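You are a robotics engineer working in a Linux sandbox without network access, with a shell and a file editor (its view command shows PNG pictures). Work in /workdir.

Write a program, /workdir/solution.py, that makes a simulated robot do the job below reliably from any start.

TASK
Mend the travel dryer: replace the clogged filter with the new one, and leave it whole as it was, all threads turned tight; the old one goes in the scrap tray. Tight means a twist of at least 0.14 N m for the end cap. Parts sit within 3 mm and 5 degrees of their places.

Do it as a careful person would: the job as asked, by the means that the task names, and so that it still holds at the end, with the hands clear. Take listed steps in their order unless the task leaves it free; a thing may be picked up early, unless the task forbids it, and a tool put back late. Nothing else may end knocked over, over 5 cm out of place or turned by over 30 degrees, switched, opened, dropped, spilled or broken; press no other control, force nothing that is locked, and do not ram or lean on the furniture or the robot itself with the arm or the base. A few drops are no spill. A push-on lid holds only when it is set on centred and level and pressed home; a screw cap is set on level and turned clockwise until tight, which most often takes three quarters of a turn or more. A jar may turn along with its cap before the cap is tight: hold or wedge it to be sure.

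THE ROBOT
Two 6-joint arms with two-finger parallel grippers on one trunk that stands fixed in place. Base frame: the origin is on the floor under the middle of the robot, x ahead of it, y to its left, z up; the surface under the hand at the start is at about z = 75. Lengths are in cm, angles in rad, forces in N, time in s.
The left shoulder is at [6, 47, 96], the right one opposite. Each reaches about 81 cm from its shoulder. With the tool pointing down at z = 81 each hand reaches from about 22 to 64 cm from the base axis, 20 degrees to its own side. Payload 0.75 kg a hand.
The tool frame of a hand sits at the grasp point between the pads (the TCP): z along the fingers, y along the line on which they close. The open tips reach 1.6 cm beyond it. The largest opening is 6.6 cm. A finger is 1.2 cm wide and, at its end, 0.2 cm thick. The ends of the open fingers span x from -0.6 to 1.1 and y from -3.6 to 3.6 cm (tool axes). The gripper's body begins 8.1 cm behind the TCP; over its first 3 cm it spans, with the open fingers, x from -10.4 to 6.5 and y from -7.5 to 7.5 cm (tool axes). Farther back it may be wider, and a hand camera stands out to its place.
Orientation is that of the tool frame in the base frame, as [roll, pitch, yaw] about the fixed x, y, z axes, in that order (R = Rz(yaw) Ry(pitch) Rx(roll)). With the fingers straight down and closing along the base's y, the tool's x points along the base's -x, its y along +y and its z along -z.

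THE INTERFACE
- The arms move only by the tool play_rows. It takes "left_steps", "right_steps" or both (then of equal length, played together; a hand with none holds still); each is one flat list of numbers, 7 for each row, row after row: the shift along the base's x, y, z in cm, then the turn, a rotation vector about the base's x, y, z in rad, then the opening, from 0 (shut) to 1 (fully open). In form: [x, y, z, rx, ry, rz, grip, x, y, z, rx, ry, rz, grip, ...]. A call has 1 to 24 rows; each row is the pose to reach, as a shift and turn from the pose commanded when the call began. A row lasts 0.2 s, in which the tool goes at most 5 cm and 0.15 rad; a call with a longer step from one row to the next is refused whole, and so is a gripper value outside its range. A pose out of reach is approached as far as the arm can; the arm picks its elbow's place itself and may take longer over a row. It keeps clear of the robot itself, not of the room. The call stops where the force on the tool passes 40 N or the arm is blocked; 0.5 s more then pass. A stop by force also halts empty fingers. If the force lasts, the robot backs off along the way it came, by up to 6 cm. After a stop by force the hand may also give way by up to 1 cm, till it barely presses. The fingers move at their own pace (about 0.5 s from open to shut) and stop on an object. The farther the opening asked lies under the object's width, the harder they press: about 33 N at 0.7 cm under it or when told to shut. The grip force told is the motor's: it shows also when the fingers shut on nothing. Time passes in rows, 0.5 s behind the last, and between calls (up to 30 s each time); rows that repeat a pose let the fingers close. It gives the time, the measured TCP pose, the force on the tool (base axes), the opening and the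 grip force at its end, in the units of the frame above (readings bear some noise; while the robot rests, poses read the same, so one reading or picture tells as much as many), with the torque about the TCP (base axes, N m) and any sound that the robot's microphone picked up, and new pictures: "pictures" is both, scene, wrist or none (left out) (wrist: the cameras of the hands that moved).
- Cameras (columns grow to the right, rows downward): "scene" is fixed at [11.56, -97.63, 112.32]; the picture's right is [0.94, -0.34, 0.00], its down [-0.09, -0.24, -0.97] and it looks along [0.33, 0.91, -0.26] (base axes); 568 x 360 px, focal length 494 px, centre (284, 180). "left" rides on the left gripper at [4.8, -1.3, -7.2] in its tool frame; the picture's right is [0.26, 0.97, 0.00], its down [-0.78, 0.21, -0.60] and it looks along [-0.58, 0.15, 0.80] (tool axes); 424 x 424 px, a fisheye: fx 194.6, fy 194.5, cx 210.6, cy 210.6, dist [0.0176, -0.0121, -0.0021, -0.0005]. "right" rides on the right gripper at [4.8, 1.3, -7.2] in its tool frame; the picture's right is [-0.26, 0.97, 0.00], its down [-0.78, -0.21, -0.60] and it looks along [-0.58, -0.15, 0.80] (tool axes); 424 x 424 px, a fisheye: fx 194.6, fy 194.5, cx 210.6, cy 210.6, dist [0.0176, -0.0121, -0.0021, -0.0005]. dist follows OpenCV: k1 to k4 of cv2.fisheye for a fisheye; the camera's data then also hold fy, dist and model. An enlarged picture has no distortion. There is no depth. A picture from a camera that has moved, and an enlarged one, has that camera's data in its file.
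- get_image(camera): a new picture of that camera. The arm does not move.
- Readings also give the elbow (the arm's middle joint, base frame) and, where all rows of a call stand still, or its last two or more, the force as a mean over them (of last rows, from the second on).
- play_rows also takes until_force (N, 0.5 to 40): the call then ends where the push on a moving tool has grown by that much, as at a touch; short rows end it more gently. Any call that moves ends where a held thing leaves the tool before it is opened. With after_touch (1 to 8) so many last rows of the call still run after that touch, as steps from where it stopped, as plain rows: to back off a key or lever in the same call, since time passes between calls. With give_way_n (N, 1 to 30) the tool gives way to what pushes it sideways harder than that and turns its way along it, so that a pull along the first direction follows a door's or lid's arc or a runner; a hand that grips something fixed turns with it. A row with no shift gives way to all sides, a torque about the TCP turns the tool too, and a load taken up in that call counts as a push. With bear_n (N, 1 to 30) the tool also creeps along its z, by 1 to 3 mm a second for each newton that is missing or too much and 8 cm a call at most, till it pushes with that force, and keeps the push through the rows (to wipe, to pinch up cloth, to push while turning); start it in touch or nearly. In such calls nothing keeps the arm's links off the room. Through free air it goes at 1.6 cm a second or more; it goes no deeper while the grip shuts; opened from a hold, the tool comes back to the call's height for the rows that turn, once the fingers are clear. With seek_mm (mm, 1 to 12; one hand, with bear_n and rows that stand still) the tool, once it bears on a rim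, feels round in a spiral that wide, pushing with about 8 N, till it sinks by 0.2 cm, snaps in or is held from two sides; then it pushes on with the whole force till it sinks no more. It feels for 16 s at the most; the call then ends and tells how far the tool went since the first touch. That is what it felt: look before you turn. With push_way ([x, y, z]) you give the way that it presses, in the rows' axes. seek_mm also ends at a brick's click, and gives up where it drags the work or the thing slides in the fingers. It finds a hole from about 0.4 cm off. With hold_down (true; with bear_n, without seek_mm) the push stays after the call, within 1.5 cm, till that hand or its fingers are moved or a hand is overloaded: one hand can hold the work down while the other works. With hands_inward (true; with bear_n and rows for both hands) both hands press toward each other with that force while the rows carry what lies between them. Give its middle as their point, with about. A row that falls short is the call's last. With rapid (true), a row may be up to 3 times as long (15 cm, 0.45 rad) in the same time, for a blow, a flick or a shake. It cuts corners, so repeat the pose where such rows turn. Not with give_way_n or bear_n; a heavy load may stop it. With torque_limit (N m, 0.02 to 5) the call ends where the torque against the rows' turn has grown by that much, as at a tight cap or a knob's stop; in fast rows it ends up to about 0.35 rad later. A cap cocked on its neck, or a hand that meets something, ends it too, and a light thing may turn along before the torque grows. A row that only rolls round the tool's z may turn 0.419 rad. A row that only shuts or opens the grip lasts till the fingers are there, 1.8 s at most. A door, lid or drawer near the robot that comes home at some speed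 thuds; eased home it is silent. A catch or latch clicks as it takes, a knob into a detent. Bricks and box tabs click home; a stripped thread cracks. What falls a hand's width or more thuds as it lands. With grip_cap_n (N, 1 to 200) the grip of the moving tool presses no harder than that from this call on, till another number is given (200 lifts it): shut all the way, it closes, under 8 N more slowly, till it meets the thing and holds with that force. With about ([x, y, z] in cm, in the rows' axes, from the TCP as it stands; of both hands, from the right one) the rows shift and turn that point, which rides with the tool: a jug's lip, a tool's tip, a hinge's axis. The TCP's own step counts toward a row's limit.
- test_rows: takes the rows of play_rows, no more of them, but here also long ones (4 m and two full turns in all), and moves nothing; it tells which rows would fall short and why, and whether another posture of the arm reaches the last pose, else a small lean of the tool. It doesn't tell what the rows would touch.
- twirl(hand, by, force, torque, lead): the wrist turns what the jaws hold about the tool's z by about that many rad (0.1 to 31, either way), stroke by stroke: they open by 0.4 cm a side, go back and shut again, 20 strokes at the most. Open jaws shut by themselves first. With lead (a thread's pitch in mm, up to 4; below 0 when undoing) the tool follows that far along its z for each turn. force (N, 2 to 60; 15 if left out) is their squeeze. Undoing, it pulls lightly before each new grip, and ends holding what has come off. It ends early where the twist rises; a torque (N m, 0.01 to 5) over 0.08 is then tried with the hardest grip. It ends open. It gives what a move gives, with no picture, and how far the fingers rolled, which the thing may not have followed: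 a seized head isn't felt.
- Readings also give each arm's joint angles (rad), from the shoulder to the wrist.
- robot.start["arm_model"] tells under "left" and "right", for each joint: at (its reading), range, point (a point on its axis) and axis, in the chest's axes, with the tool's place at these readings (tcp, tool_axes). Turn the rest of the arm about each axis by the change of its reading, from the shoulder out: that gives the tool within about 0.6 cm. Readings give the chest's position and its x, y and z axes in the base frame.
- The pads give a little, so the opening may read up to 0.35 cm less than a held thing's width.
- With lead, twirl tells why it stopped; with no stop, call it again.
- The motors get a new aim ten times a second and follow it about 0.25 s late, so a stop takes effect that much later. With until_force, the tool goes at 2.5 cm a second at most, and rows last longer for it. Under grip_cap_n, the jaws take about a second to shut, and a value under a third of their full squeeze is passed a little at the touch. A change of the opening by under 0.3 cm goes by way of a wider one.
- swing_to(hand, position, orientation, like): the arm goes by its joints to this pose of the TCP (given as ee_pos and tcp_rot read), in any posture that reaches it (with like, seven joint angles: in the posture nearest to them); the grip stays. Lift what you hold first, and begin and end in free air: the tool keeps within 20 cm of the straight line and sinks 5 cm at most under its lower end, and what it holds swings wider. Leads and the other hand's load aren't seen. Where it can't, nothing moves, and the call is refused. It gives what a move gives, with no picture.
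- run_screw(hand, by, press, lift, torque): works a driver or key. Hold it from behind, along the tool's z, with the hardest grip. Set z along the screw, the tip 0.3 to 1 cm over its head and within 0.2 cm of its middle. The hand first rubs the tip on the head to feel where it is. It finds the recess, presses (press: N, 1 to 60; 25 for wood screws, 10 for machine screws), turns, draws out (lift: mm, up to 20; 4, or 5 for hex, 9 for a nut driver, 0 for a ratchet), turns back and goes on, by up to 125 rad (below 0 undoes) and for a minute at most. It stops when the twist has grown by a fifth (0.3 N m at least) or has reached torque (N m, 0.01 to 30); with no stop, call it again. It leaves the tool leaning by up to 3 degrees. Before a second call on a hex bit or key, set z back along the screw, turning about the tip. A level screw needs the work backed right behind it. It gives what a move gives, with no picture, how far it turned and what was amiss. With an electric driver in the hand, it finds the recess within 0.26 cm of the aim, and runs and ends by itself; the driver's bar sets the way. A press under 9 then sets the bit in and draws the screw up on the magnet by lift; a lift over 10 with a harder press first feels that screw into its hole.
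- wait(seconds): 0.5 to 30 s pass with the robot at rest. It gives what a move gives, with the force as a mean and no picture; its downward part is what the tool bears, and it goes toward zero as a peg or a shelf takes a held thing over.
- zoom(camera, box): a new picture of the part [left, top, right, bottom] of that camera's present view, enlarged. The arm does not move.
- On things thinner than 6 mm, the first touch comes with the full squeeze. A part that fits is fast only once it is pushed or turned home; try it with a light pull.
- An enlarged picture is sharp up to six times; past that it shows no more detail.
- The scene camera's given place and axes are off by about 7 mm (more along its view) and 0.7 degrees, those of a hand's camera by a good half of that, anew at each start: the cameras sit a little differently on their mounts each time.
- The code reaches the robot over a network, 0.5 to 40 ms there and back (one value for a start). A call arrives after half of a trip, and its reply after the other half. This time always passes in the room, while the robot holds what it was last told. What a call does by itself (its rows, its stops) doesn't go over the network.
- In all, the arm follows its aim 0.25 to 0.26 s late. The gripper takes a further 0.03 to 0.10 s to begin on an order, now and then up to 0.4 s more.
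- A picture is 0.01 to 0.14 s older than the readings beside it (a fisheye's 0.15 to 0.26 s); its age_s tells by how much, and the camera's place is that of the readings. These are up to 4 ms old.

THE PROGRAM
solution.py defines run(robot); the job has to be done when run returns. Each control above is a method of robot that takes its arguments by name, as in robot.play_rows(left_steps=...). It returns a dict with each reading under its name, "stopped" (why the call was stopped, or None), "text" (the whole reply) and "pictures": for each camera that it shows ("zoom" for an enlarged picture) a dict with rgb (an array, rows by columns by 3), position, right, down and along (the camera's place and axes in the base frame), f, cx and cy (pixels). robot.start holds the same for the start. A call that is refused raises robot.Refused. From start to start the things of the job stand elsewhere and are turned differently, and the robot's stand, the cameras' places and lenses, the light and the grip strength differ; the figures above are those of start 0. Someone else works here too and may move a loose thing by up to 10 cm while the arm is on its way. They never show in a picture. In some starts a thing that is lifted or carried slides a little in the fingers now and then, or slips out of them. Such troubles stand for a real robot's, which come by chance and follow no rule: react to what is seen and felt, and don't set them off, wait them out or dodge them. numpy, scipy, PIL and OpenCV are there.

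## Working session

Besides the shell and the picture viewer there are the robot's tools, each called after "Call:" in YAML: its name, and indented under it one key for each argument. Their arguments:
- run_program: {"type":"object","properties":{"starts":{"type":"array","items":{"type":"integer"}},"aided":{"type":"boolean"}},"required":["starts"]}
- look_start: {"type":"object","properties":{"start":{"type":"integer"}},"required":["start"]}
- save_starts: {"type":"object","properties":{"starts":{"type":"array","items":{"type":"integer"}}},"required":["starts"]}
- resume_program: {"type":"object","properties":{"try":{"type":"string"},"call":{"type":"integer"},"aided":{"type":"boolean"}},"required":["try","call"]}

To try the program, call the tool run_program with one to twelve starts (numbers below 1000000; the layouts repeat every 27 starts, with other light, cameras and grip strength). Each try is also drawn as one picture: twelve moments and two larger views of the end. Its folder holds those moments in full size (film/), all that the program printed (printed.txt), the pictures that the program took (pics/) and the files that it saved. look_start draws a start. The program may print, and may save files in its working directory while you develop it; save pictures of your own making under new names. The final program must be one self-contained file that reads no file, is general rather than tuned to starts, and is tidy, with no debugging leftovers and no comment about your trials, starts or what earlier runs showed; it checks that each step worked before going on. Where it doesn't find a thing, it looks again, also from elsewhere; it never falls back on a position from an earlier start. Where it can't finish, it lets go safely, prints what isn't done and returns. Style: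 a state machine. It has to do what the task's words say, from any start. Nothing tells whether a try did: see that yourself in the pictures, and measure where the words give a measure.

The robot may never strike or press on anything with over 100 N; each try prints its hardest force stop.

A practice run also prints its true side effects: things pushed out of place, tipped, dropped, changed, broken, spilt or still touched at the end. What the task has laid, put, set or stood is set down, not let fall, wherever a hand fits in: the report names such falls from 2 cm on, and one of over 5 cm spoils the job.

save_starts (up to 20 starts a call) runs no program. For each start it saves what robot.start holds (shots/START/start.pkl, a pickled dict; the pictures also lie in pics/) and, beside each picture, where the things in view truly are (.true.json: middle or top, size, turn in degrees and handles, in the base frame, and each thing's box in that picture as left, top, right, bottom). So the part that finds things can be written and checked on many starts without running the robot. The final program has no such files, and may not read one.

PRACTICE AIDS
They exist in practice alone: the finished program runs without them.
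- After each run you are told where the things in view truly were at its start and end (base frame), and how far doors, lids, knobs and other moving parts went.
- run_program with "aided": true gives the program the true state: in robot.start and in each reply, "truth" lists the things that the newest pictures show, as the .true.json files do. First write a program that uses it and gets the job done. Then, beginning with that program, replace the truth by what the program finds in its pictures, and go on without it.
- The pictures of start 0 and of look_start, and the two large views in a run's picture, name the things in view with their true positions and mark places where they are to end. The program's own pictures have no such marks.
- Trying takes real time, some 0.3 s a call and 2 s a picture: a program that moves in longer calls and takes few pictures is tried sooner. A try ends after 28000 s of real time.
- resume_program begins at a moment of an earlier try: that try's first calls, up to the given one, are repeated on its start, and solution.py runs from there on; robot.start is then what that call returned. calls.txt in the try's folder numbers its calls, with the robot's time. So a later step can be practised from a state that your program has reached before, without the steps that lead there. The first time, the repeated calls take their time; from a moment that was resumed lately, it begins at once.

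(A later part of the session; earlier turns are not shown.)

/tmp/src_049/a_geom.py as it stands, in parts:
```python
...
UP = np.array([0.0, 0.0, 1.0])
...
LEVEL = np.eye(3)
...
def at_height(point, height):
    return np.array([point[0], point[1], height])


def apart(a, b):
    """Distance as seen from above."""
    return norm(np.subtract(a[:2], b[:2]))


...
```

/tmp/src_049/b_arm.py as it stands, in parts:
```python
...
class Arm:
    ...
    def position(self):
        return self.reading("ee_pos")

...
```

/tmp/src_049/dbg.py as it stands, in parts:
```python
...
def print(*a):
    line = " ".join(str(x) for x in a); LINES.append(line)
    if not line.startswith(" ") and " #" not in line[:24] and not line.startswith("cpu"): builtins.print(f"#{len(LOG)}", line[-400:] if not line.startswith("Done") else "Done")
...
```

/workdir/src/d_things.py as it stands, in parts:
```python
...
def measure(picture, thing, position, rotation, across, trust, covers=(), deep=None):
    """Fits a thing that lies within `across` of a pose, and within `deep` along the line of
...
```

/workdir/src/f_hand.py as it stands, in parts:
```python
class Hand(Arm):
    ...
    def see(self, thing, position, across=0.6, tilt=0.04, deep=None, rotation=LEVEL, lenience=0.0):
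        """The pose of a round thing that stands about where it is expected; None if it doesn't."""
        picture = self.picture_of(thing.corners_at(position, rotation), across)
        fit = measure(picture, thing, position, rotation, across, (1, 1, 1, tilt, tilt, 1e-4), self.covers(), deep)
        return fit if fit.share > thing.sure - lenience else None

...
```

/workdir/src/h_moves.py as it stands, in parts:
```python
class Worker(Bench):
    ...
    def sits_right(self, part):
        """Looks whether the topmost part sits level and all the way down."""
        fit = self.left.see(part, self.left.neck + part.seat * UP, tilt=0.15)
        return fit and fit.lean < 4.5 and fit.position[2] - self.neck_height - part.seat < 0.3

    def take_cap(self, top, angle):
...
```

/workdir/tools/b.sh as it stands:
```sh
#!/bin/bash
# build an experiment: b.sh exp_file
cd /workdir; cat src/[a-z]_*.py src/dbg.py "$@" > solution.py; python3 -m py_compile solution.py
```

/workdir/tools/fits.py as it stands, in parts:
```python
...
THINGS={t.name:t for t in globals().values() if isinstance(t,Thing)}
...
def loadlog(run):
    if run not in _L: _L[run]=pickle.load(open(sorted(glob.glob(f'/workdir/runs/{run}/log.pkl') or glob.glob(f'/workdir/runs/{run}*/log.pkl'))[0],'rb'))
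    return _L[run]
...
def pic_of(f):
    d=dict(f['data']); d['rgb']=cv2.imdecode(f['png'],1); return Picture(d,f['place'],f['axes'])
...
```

```bash
cd /workdir; python - <<'EOF'
def rep(s,a,b):
    assert s.count(a)==1,a
    return s.replace(a,b)
p='src/h_moves.py'; s=open(p).read()
s=rep(s,'''        """Looks whether the topmost part sits level and all the way down."""
        fit = self.left.see(part, self.left.neck + part.seat * UP, tilt=0.15)
        return fit and fit.lean < 4.5 and fit.position[2] - self.neck_height - part.seat < 0.3
''','''        """Looks whether the part that the left hand has let go sits level and all the way down."""
        hand = self.left
        top = at_height(hand.position, self.neck_height + part.seat)
        fit = hand.see(part, top, 0.8, 0.15) or hand.see(part, top, 1.8, 0.15, 0.8)
        return fit and fit.lean < 4.5 and fit.position[2] - top[2] < 0.3
''')
open(p,'w').write(s)
EOF
cat > /tmp/sr.py <<'EOF'
exec(open('/workdir/tools/fits.py').read().split("if __name__")[0])
import os
runs=sorted(os.path.basename(d) for p in sys.argv[1].split(',') for d in glob.glob(f'/workdir/runs/{p}_*'))
res={}
for run in runs:
    L=loadlog(run)
    for f in L['fits']:
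        if f['args'][3][3]==0.15 and f['args'][2]==0.6:
            r=L['log'][f['n']-1][3]; th=THINGS[f['thing']]; top=at_height(r['left_ee_pos'],f['args'][0][2]); p=pic_of(f)
            a=measure(p,th,top,LEVEL,0.8,f['args'][3],f['args'][4]); b=measure(p,th,top,LEVEL,1.8,f['args'][3],f['args'][4],0.8)
            res.setdefault(th.name,[]).append((apart(top,a.position),a.share,b.share,a.lean,a.position[2]-top[2],f['fit'][2]))
for k,v in res.items():
    v=np.array(v); print(k,len(v),'off max',v[:,0].max().round(2),'share',np.sort(v[:,1])[:3],'wide',np.sort(v[:,2])[:3],'old',np.sort(v[:,5])[:3],'lean',np.sort(v[:,3])[-3:],'dz',np.sort(v[:,4])[[0,-2,-1]])
EOF
python /tmp/sr.py 041,036 > /tmp/o1 & python /tmp/sr.py 050,051,048,047 > /tmp/o2; wait; cat /tmp/o1 /tmp/o2
```

```text
filter in the neck 23 off max 0.88 share [0.781 0.783 0.784] wide [0.783 0.784 0.796] old [0.784 0.788 0.79 ] lean [1.257 1.28  1.332] dz [-0.158  0.034  0.036]
mesh cage 23 off max 0.56 share [0.712 0.745 0.745] wide [0.684 0.688 0.696] old [0.713 0.737 0.742] lean [1.086 1.126 1.486] dz [-0.144  0.038  0.079]
end cap 23 off max 0.47 share [0.808 0.815 0.819] wide [0.806 0.815 0.819] old [0.806 0.815 0.819] lean [0.939 0.957 0.97 ] dz [-0.105  0.114  0.148]
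filter in the neck 19 off max 0.26 share [0.757 0.797 0.803] wide [0.765 0.797 0.81 ] old [0.765 0.804 0.81 ] lean [1.68  2.32  2.587] dz [-0.193  0.094  0.183]
mesh cage 18 off max 0.41 share [0.686 0.693 0.732] wide [0.597 0.604 0.617] old [0.673 0.678 0.735] lean [1.289 1.315 2.758] dz [-0.205  0.07   0.128]
end cap 19 off max 0.58 share [0.817 0.833 0.838] wide [0.817 0.833 0.838] old [0.231 0.817 0.833] lean [0.669 0.757 0.757] dz [-0.136  0.15   0.157]
```

```bash
cd /workdir; tools/b.sh
```

```text
(no output)
```

Call:
run_program:
  starts: [411219,389836,815951,515469,40729,739112,987324,179647,331658,527166,216613,591401]

```text
start 411219: the program ran to its end; ended at 538 s after 316 calls; force stops 0; side effects: none; picture: runs/052_start411219/film.png
truly, at the start (base frame, cm): cordless travel dryer middle [33.3, 10.9, 83.4], turned -145.0 degrees; new filter middle [36.3, 34.1, 76.5], turned -113.0 degrees; end cap middle [36.5, 13.1, 92.5], turned -145.0 degrees; scrap tray top [46.0, -10.0, 75.4], turned -68.0 degrees; scrap tray middle [46.0, -10.0, 76.4], turned -68.0 degrees; old toothbrush middle [56.0, 6.5, 75.8], turned -10.0 degrees; brush-cleaning rake middle [55.1, 13.0, 75.7], turned 10.0 degrees
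truly, at the end (base frame, cm): cordless travel dryer middle [31.7, 6.5, 83.4], turned -130.0 degrees; end cap middle [34.2, 9.4, 92.5], turned 0.0 degrees; sponge middle [55.0, 30.0, 76.6]; scrap tray middle [46.0, -10.0, 76.4], turned -68.0 degrees; brush-cleaning rake middle [55.1, 13.0, 75.7], turned 10.0 degrees; hair dryer plug middle [57.8, 52.5, 79.1], turned -90.0 degrees
truly, parts that move: spray bottle trigger turns from 0 (shut) to 20 (open) degrees: -0 at the start, -0 to -0 on the way, -0 at the end; top left table drawer slides from 0 (shut) to 344 (open) mm: 0 at the start, 0 to 0 on the way, 0 at the end; middle left table drawer slides from 0 (shut) to 344 (open) mm: 0 at the start, 0 to 0 on the way, 0 at the end; hair dryer switch slides from 0 (shut) to 24 (open) mm: -0 at the start, -0 to -0 on the way, -0 at the end
#130 Trouble: the right hand did not get hold of the clogged filter
#316 Done

start 389836: the program ran to its end; ended at 502 s after 282 calls; force stops 0; side effects: none; picture: runs/052_start389836/film.png
truly, at the start (base frame, cm): cordless travel dryer middle [27.8, 8.2, 83.4], turned -107.0 degrees; new filter middle [32.3, 32.4, 76.5], turned 8.0 degrees; end cap middle [29.0, 11.9, 92.5], turned -107.0 degrees; scrap tray top [30.5, -16.0, 75.4], turned -85.0 degrees; scrap tray middle [30.5, -16.0, 76.4], turned -85.0 degrees; old toothbrush middle [51.0, 6.5, 75.8], turned -10.0 degrees; sponge middle [50.0, 30.0, 76.6]; brush-cleaning rake middle [50.1, 13.0, 75.7], turned 10.0 degrees; lilac hairbrush middle [55.6, 21.0, 76.4], turned 3.0 degrees
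truly, at the end (base frame, cm): cordless travel dryer middle [27.1, 8.5, 83.4], turned -106.0 degrees; end cap middle [28.1, 12.3, 92.5], turned 7.0 degrees; clogged filter middle [30.7, -16.0, 76.9], turned -135.0 degrees; scrap tray top [30.5, -16.0, 75.4], turned -85.0 degrees; scrap tray middle [30.5, -16.0, 76.4], turned -85.0 degrees; sponge middle [50.0, 30.0, 76.6]; hair dryer plug middle [52.8, 52.5, 79.1], turned -90.0 degrees; brush-cleaning rake middle [50.1, 13.0, 75.7], turned 10.0 degrees; lilac hairbrush middle [55.6, 21.0, 76.4], turned 3.0 degrees; spray bottle trigger middle [65.3, 54.5, 97.5], turned to -0.0 degrees (shut 0.0, open 20.0); plastic cup middle [65.5, 30.0, 80.0], turned -90.0 degrees; old toothbrush middle [51.0, 6.5, 75.8], turned -10.0 degrees
truly, parts that move: spray bottle trigger turns from 0 (shut) to 20 (open) degrees: -0 at the start, -0 to -0 on the way, -0 at the end; hair dryer switch slides from 0 (shut) to 24 (open) mm: -0 at the start, -0 to -0 on the way, -0 at the end
#282 Done

start 815951: the program ran to its end; ended at 521 s after 290 calls; force stops 0; side effects: none; picture: runs/052_start815951/film.png
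truly, at the start (base frame, cm): cordless travel dryer middle [25.3, 1.5, 83.4], turned -84.0 degrees; new filter middle [38.4, 3.2, 76.5], turned -167.0 degrees; end cap middle [24.9, 5.4, 92.5], turned -84.0 degrees; scrap tray top [27.0, -20.1, 75.4], turned -108.0 degrees; scrap tray middle [27.0, -20.1, 76.4], turned -108.0 degrees; old toothbrush middle [51.0, -3.5, 75.8], turned -10.0 degrees; brush-cleaning rake middle [50.1, 3.0, 75.7], turned 10.0 degrees; sponge middle [50.0, 20.0, 76.6]
truly, at the end (base frame, cm): cordless travel dryer middle [24.2, 1.7, 83.4], turned -82.0 degrees; end cap middle [23.7, 5.6, 92.5], turned 32.0 degrees; clogged filter middle [26.8, -19.5, 76.9], turned -65.0 degrees; scrap tray top [27.0, -20.1, 75.4], turned -108.0 degrees; scrap tray middle [27.0, -20.1, 76.4], turned -108.0 degrees; hair dryer plug middle [52.8, 42.5, 79.1], turned -90.0 degrees; sponge middle [50.0, 20.0, 76.6]; spray bottle trigger middle [65.3, 44.5, 97.5], turned to -0.0 degrees (shut 0.0, open 20.0); dryer leaflet middle [66.5, -28.5, 88.3], turned -90.0 degrees
truly, parts that move: spray bottle trigger turns from 0 (shut) to 20 (open) degrees: -0 at the start, -0 to -0 on the way, -0 at the end; hair dryer switch slides from 0 (shut) to 24 (open) mm: -0 at the start, -0 to -0 on the way, -0 at the end
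#290 Done

start 515469: the program ran to its end; ended at 505 s after 276 calls; force stops 0; side effects: none; picture: runs/052_start515469/film.png
truly, at the start (base frame, cm): cordless travel dryer middle [27.0, 5.7, 83.4], turned -90.0 degrees; new filter middle [30.2, 23.1, 76.5], turned -38.0 degrees; end cap middle [27.0, 9.6, 92.5], turned -90.0 degrees; scrap tray top [31.0, -22.8, 75.4], turned -127.0 degrees; scrap tray middle [31.0, -22.8, 76.4], turned -127.0 degrees; old toothbrush middle [51.0, -3.5, 75.8], turned -10.0 degrees; brush-cleaning rake middle [50.1, 3.0, 75.7], turned 10.0 degrees; sponge middle [50.0, 20.0, 76.6]; lilac hairbrush middle [55.6, 11.0, 76.4], turned 3.0 degrees; hair dryer plug middle [52.8, 42.5, 79.1], turned -90.0 degrees
truly, at the end (base frame, cm): cordless travel dryer middle [27.0, 6.1, 83.4], turned -89.0 degrees; end cap middle [26.9, 10.0, 92.5], turned 30.0 degrees; clogged filter middle [31.0, -22.5, 76.9], turned -142.0 degrees; scrap tray top [31.0, -22.8, 75.4], turned -127.0 degrees; scrap tray middle [31.0, -22.8, 76.4], turned -127.0 degrees; hair dryer plug middle [52.8, 42.5, 79.1], turned -90.0 degrees; sponge middle [50.0, 20.0, 76.6]; spray bottle trigger middle [65.3, 44.5, 97.5], turned to -0.0 degrees (shut 0.0, open 20.0); dryer leaflet middle [66.4, -28.4, 88.3], turned -90.0 degrees
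truly, parts that move: spray bottle trigger turns from 0 (shut) to 20 (open) degrees: -0 at the start, -0 to -0 on the way, -0 at the end; hair dryer switch slides from 0 (shut) to 24 (open) mm: -0 at the start, -0 to -0 on the way, -0 at the end
#276 Done

start 40729: the program ran to its end; ended at 493 s after 275 calls; force stops 0; side effects: none; picture: runs/052_start40729/film.png
truly, at the start (base frame, cm): cordless travel dryer middle [27.9, 12.1, 83.4], turned -123.0 degrees; new filter middle [28.5, 37.0, 76.5], turned -178.0 degrees; end cap middle [30.0, 15.3, 92.5], turned -123.0 degrees; scrap tray top [35.1, -9.0, 75.4], turned -67.0 degrees; pink hairbrush middle [62.9, -51.8, 76.4], turned -5.0 degrees; mint hairbrush middle [62.6, -39.8, 76.4], turned 6.0 degrees; long hair tangle middle [67.4, -51.7, 78.2]; flat hair tangle middle [66.7, -39.5, 78.2]; sponge middle [50.0, 35.0, 76.6]; round hair tangle middle [70.6, -38.8, 78.2]; brush-cleaning rake middle [50.1, 18.0, 75.7], turned 10.0 degrees; lilac hairbrush middle [55.6, 26.0, 76.4], turned 3.0 degrees; hair dryer plug middle [52.8, 57.5, 79.1], turned -90.0 degrees; old toothbrush middle [51.0, 11.5, 75.8], turned -10.0 degrees
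truly, at the end (base frame, cm): cordless travel dryer middle [26.9, 12.6, 83.4], turned -122.0 degrees; end cap middle [28.9, 15.9, 92.5], turned -10.0 degrees; clogged filter middle [35.2, -8.8, 76.9], turned -102.0 degrees; scrap tray top [35.2, -9.0, 75.4], turned -67.0 degrees; sponge middle [50.0, 35.0, 76.6]; scrap tray middle [35.2, -9.0, 76.4], turned -67.0 degrees; brush-cleaning rake middle [50.1, 18.0, 75.7], turned 10.0 degrees; lilac hairbrush middle [55.6, 26.0, 76.4], turned 3.0 degrees; old toothbrush middle [51.0, 11.5, 75.8], turned -10.0 degrees; hair dryer plug middle [52.8, 57.5, 79.1], turned -90.0 degrees
truly, parts that move: spray bottle trigger turns from 0 (shut) to 20 (open) degrees: -0 at the start, -0 to -0 on the way, -0 at the end; hair dryer switch slides from 0 (shut) to 24 (open) mm: -0 at the start, -0 to -0 on the way, -0 at the end
#275 Done

start 739112: the program ran to its end; ended at 527 s after 292 calls; force stops 0; side effects: none; picture: runs/052_start739112/film.png
truly, at the start (base frame, cm): cordless travel dryer middle [25.3, 6.5, 83.4], turned -85.0 degrees; new filter middle [36.7, -1.4, 76.5], turned -111.0 degrees; end cap middle [25.0, 10.4, 92.5], turned -85.0 degrees; scrap tray top [38.2, -15.4, 75.4], turned -86.0 degrees; scrap tray middle [38.2, -15.4, 76.4], turned -86.0 degrees; old toothbrush middle [51.0, 1.5, 75.8], turned -10.0 degrees; brush-cleaning rake middle [50.1, 8.0, 75.7], turned 10.0 degrees; sponge middle [50.0, 25.0, 76.6]; lilac hairbrush middle [55.6, 16.0, 76.4], turned 3.0 degrees
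truly, at the end (base frame, cm): cordless travel dryer middle [23.9, 6.9, 83.4], turned -82.0 degrees; end cap middle [23.3, 10.8, 92.5], turned 35.0 degrees; clogged filter middle [38.3, -15.1, 76.9], turned -137.0 degrees; scrap tray top [38.2, -15.3, 75.4], turned -86.0 degrees; scrap tray middle [38.2, -15.3, 76.4], turned -86.0 degrees; sponge middle [50.0, 25.0, 76.6]; hair dryer plug middle [52.8, 47.5, 79.1], turned -90.0 degrees; spray bottle trigger middle [65.3, 49.5, 97.5], turned to -0.0 degrees (shut 0.0, open 20.0); brush-cleaning rake middle [50.1, 8.0, 75.7], turned 10.0 degrees; lilac hairbrush middle [55.6, 16.0, 76.4], turned 3.0 degrees; dryer leaflet middle [66.5, -23.5, 88.3], turned -90.0 degrees
truly, parts that move: spray bottle trigger turns from 0 (shut) to 20 (open) degrees: -0 at the start, -0 to -0 on the way, -0 at the end; hair dryer switch slides from 0 (shut) to 24 (open) mm: -0 at the start, -0 to -0 on the way, -0 at the end
#292 Done

start 987324: the program ran to its end; ended at 517 s after 291 calls; force stops 0; side effects: none; picture: runs/052_start987324/film.png
truly, at the start (base frame, cm): cordless travel dryer middle [28.0, -0.3, 83.4], turned -60.0 degrees; new filter middle [26.9, 21.0, 76.5], turned -61.0 degrees; end cap middle [26.0, 3.0, 92.5], turned -60.0 degrees; scrap tray top [29.3, -26.8, 75.4], turned -64.0 degrees; scrap tray middle [29.3, -26.8, 76.4], turned -64.0 degrees; sponge middle [50.0, 20.0, 76.6]; brush-cleaning rake middle [50.1, 3.0, 75.7], turned 10.0 degrees; old toothbrush middle [51.0, -3.5, 75.8], turned -10.0 degrees; lilac hairbrush middle [55.6, 11.0, 76.4], turned 3.0 degrees
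truly, at the end (base frame, cm): cordless travel dryer middle [27.4, 0.1, 83.4], turned -60.0 degrees; end cap middle [25.5, 3.5, 92.5], turned 89.0 degrees; clogged filter middle [29.1, -26.6, 76.9], turned -9.0 degrees; scrap tray top [29.3, -26.8, 75.4], turned -64.0 degrees; scrap tray middle [29.3, -26.8, 76.4], turned -64.0 degrees; hair dryer plug middle [52.8, 42.5, 79.1], turned -90.0 degrees; sponge middle [50.0, 20.0, 76.6]; dryer leaflet middle [66.5, -28.5, 88.3], turned -90.0 degrees
truly, parts that move: spray bottle trigger turns from 0 (shut) to 20 (open) degrees: -0 at the start, -0 to -0 on the way, -0 at the end; hair dryer switch slides from 0 (shut) to 24 (open) mm: -0 at the start, -0 to -0 on the way, -0 at the end
#291 Done

start 179647: the program ran to its end; ended at 505 s after 288 calls; force stops 0; side effects: none; picture: runs/052_start179647/film.png
truly, at the start (base frame, cm): cordless travel dryer middle [36.8, 8.9, 83.4], turned -80.0 degrees; new filter middle [41.3, 30.9, 76.5], turned -112.0 degrees; end cap middle [36.1, 12.8, 92.5], turned -80.0 degrees; scrap tray top [37.2, -11.5, 75.4], turned -103.0 degrees; scrap tray middle [37.2, -11.5, 76.4], turned -103.0 degrees; old toothbrush middle [56.0, 6.5, 75.8], turned -10.0 degrees; brush-cleaning rake middle [55.1, 13.0, 75.7], turned 10.0 degrees
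truly, at the end (base frame, cm): cordless travel dryer middle [36.2, 9.6, 83.4], turned -78.0 degrees; end cap middle [35.4, 13.4, 92.5], turned 28.0 degrees; clogged filter middle [37.9, -11.1, 76.9], turned -50.0 degrees; scrap tray top [37.2, -11.5, 75.4], turned -103.0 degrees; scrap tray middle [37.2, -11.5, 76.4], turned -103.0 degrees; sponge middle [55.0, 30.0, 76.6]; brush-cleaning rake middle [55.1, 13.0, 75.7], turned 10.0 degrees; hair dryer plug middle [57.8, 52.5, 79.1], turned -90.0 degrees
truly, parts that move: spray bottle trigger turns from 0 (shut) to 20 (open) degrees: -0 at the start, -0 to -0 on the way, -0 at the end; hair dryer switch slides from 0 (shut) to 24 (open) mm: -0 at the start, -0 to -0 on the way, -0 at the end
#288 Done

start 331658: the program ran to its end; ended at 593 s after 322 calls; force stops 0; side effects: none; picture: runs/052_start331658/film.png
truly, at the start (base frame, cm): cordless travel dryer middle [29.7, 14.6, 83.4], turned -70.0 degrees; new filter middle [27.0, 35.1, 76.5], turned 88.0 degrees; end cap middle [28.3, 18.2, 92.5], turned -70.0 degrees; scrap tray top [32.1, -10.3, 75.4], turned -83.0 degrees; pink hairbrush middle [62.9, -51.8, 76.4], turned -5.0 degrees; mint hairbrush middle [62.6, -39.8, 76.4], turned 6.0 degrees; flat hair tangle middle [66.7, -39.5, 78.2]; long hair tangle middle [67.4, -51.7, 78.2]; round hair tangle middle [70.6, -38.8, 78.2]; small hair tangle middle [71.6, -52.6, 78.2]; sponge middle [50.0, 35.0, 76.6]; spray bottle trigger middle [65.3, 59.5, 97.5], turned to -0.0 degrees (shut 0.0, open 20.0); hair dryer plug middle [52.8, 57.5, 79.1], turned -90.0 degrees
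truly, at the end (base frame, cm): cordless travel dryer middle [28.6, 15.2, 83.4], turned -67.0 degrees; end cap middle [27.1, 18.8, 92.5], turned 61.0 degrees; clogged filter middle [32.2, -10.5, 76.9], turned -82.0 degrees; scrap tray top [32.1, -10.3, 75.4], turned -83.0 degrees; sponge middle [50.0, 35.0, 76.6]; scrap tray middle [32.1, -10.3, 76.4], turned -83.0 degrees; brush-cleaning rake middle [50.1, 18.0, 75.7], turned 10.0 degrees; lilac hairbrush middle [55.6, 26.0, 76.4], turned 3.0 degrees; old toothbrush middle [51.0, 11.5, 75.8], turned -10.0 degrees; hair dryer plug middle [52.8, 57.5, 79.1], turned -90.0 degrees
truly, parts that move: spray bottle trigger turns from 0 (shut) to 20 (open) degrees: -0 at the start, -0 to -0 on the way, -0 at the end; hair dryer switch slides from 0 (shut) to 24 (open) mm: -0 at the start, -0 to -0 on the way, -0 at the end
#223 Trouble: the end cap is not under the left hand
#322 Done

start 527166: the program ran to its end; ended at 511 s after 287 calls; force stops 0; side effects: none; picture: runs/052_start527166/film.png
truly, at the start (base frame, cm): cordless travel dryer middle [31.2, 3.7, 83.4], turned -88.0 degrees; new filter middle [28.1, 21.0, 76.5], turned 20.0 degrees; end cap middle [31.1, 7.6, 92.5], turned -88.0 degrees; scrap tray top [31.6, -19.6, 75.4], turned -112.0 degrees; scrap tray middle [31.6, -19.6, 76.4], turned -112.0 degrees; sponge middle [50.0, 25.0, 76.6]; old toothbrush middle [51.0, 1.5, 75.8], turned -10.0 degrees; brush-cleaning rake middle [50.1, 8.0, 75.7], turned 10.0 degrees; spray bottle trigger middle [65.3, 49.5, 97.5], turned to -0.0 degrees (shut 0.0, open 20.0); hair dryer plug middle [52.8, 47.5, 79.1], turned -90.0 degrees; lilac hairbrush middle [55.6, 16.0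, 76.4], turned 3.0 degrees; plastic cup middle [65.5, 25.0, 80.0], turned -90.0 degrees
truly, at the end (base frame, cm): cordless travel dryer middle [30.7, 4.3, 83.4], turned -87.0 degrees; end cap middle [30.5, 8.2, 92.5], turned 54.0 degrees; clogged filter middle [31.8, -19.4, 76.9], turned -39.0 degrees; scrap tray top [31.6, -19.6, 75.4], turned -112.0 degrees; scrap tray middle [31.6, -19.6, 76.4], turned -112.0 degrees; sponge middle [50.0, 25.0, 76.6]; hair dryer plug middle [52.8, 47.5, 79.1], turned -90.0 degrees; brush-cleaning rake middle [50.1, 8.0, 75.7], turned 10.0 degrees; dryer leaflet middle [66.5, -23.5, 88.3], turned -90.0 degrees; lilac hairbrush middle [55.6, 16.0, 76.4], turned 3.0 degrees
truly, parts that move: spray bottle trigger turns from 0 (shut) to 20 (open) degrees: -0 at the start, -0 to -0 on the way, -0 at the end; hair dryer switch slides from 0 (shut) to 24 (open) mm: -0 at the start, -0 to -0 on the way, -0 at the end
#287 Done

start 216613: the program ran to its end; ended at 601 s after 332 calls; force stops 0; side effects: none; picture: runs/052_start216613/film.png
truly, at the start (base frame, cm): cordless travel dryer middle [36.4, 7.9, 83.4], turned -93.0 degrees; new filter middle [41.4, 24.6, 76.5], turned -98.0 degrees; end cap middle [36.6, 11.7, 92.5], turned -93.0 degrees; scrap tray top [41.1, -17.7, 75.4], turned -61.0 degrees; scrap tray middle [41.1, -17.7, 76.4], turned -61.0 degrees; sponge middle [55.0, 30.0, 76.6]; brush-cleaning rake middle [55.1, 13.0, 75.7], turned 10.0 degrees; old toothbrush middle [56.0, 6.5, 75.8], turned -10.0 degrees; lilac hairbrush middle [60.6, 21.0, 76.4], turned 3.0 degrees
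truly, at the end (base frame, cm): cordless travel dryer middle [35.4, 8.9, 83.4], turned -102.0 degrees; end cap middle [36.3, 12.7, 92.5], turned 19.0 degrees; clogged filter middle [41.5, -17.7, 76.9], turned -84.0 degrees; scrap tray top [41.1, -17.7, 75.4], turned -61.0 degrees; scrap tray middle [41.1, -17.7, 76.4], turned -61.0 degrees; sponge middle [55.0, 30.0, 76.6]; brush-cleaning rake middle [55.1, 13.0, 75.7], turned 10.0 degrees; hair dryer plug middle [57.8, 52.5, 79.1], turned -90.0 degrees
truly, parts that move: spray bottle trigger turns from 0 (shut) to 20 (open) degrees: -0 at the start, -0 to -0 on the way, -0 at the end; centre table drawer slides from 0 (shut) to 344 (open) mm: 0 at the start, 0 to 0 on the way, 0 at the end; top right table drawer slides from 0 (shut) to 344 (open) mm: 0 at the start, 0 to 0 on the way, 0 at the end; hair dryer switch slides from 0 (shut) to 24 (open) mm: -0 at the start, -0 to -0 on the way, -0 at the end
#140 Trouble: the right hand did not get hold of the clogged filter
#332 Done

start 591401: the program ran to its end; ended at 551 s after 325 calls; force stops 0; side effects: none; picture: runs/052_start591401/film.png
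truly, at the start (base frame, cm): cordless travel dryer middle [31.8, 11.8, 83.4], turned -78.0 degrees; new filter middle [30.2, 30.8, 76.5], turned -141.0 degrees; end cap middle [30.9, 15.6, 92.5], turned -78.0 degrees; scrap tray top [34.5, -12.1, 75.4], turned -109.0 degrees; sponge middle [50.0, 35.0, 76.6]; scrap tray middle [34.5, -12.1, 76.4], turned -109.0 degrees; spray bottle trigger middle [65.3, 59.5, 97.5], turned to -0.0 degrees (shut 0.0, open 20.0); lilac hairbrush middle [55.6, 26.0, 76.4], turned 3.0 degrees; brush-cleaning rake middle [50.1, 18.0, 75.7], turned 10.0 degrees; plastic cup middle [65.5, 35.0, 80.0], turned -90.0 degrees; old toothbrush middle [51.0, 11.5, 75.8], turned -10.0 degrees; spray bottle middle [69.0, 59.5, 88.5], turned 0.0 degrees
truly, at the end (base frame, cm): cordless travel dryer middle [30.7, 12.3, 83.4], turned -75.0 degrees; end cap middle [29.7, 16.1, 92.5], turned 40.0 degrees; clogged filter middle [34.9, -11.4, 76.9], turned -58.0 degrees; scrap tray top [34.5, -12.1, 75.4], turned -109.0 degrees; scrap tray middle [34.5, -12.1, 76.4], turned -109.0 degrees; sponge middle [50.0, 35.0, 76.6]; brush-cleaning rake middle [50.1, 18.0, 75.7], turned 10.0 degrees; lilac hairbrush middle [55.6, 26.0, 76.4], turned 3.0 degrees; old toothbrush middle [51.0, 11.5, 75.8], turned -10.0 degrees
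truly, parts that move: spray bottle trigger turns from 0 (shut) to 20 (open) degrees: -0 at the start, -0 to -0 on the way, -0 at the end; hair dryer switch slides from 0 (shut) to 24 (open) mm: -0 at the start, -0 to -0 on the way, -0 at the end
#325 Done
```

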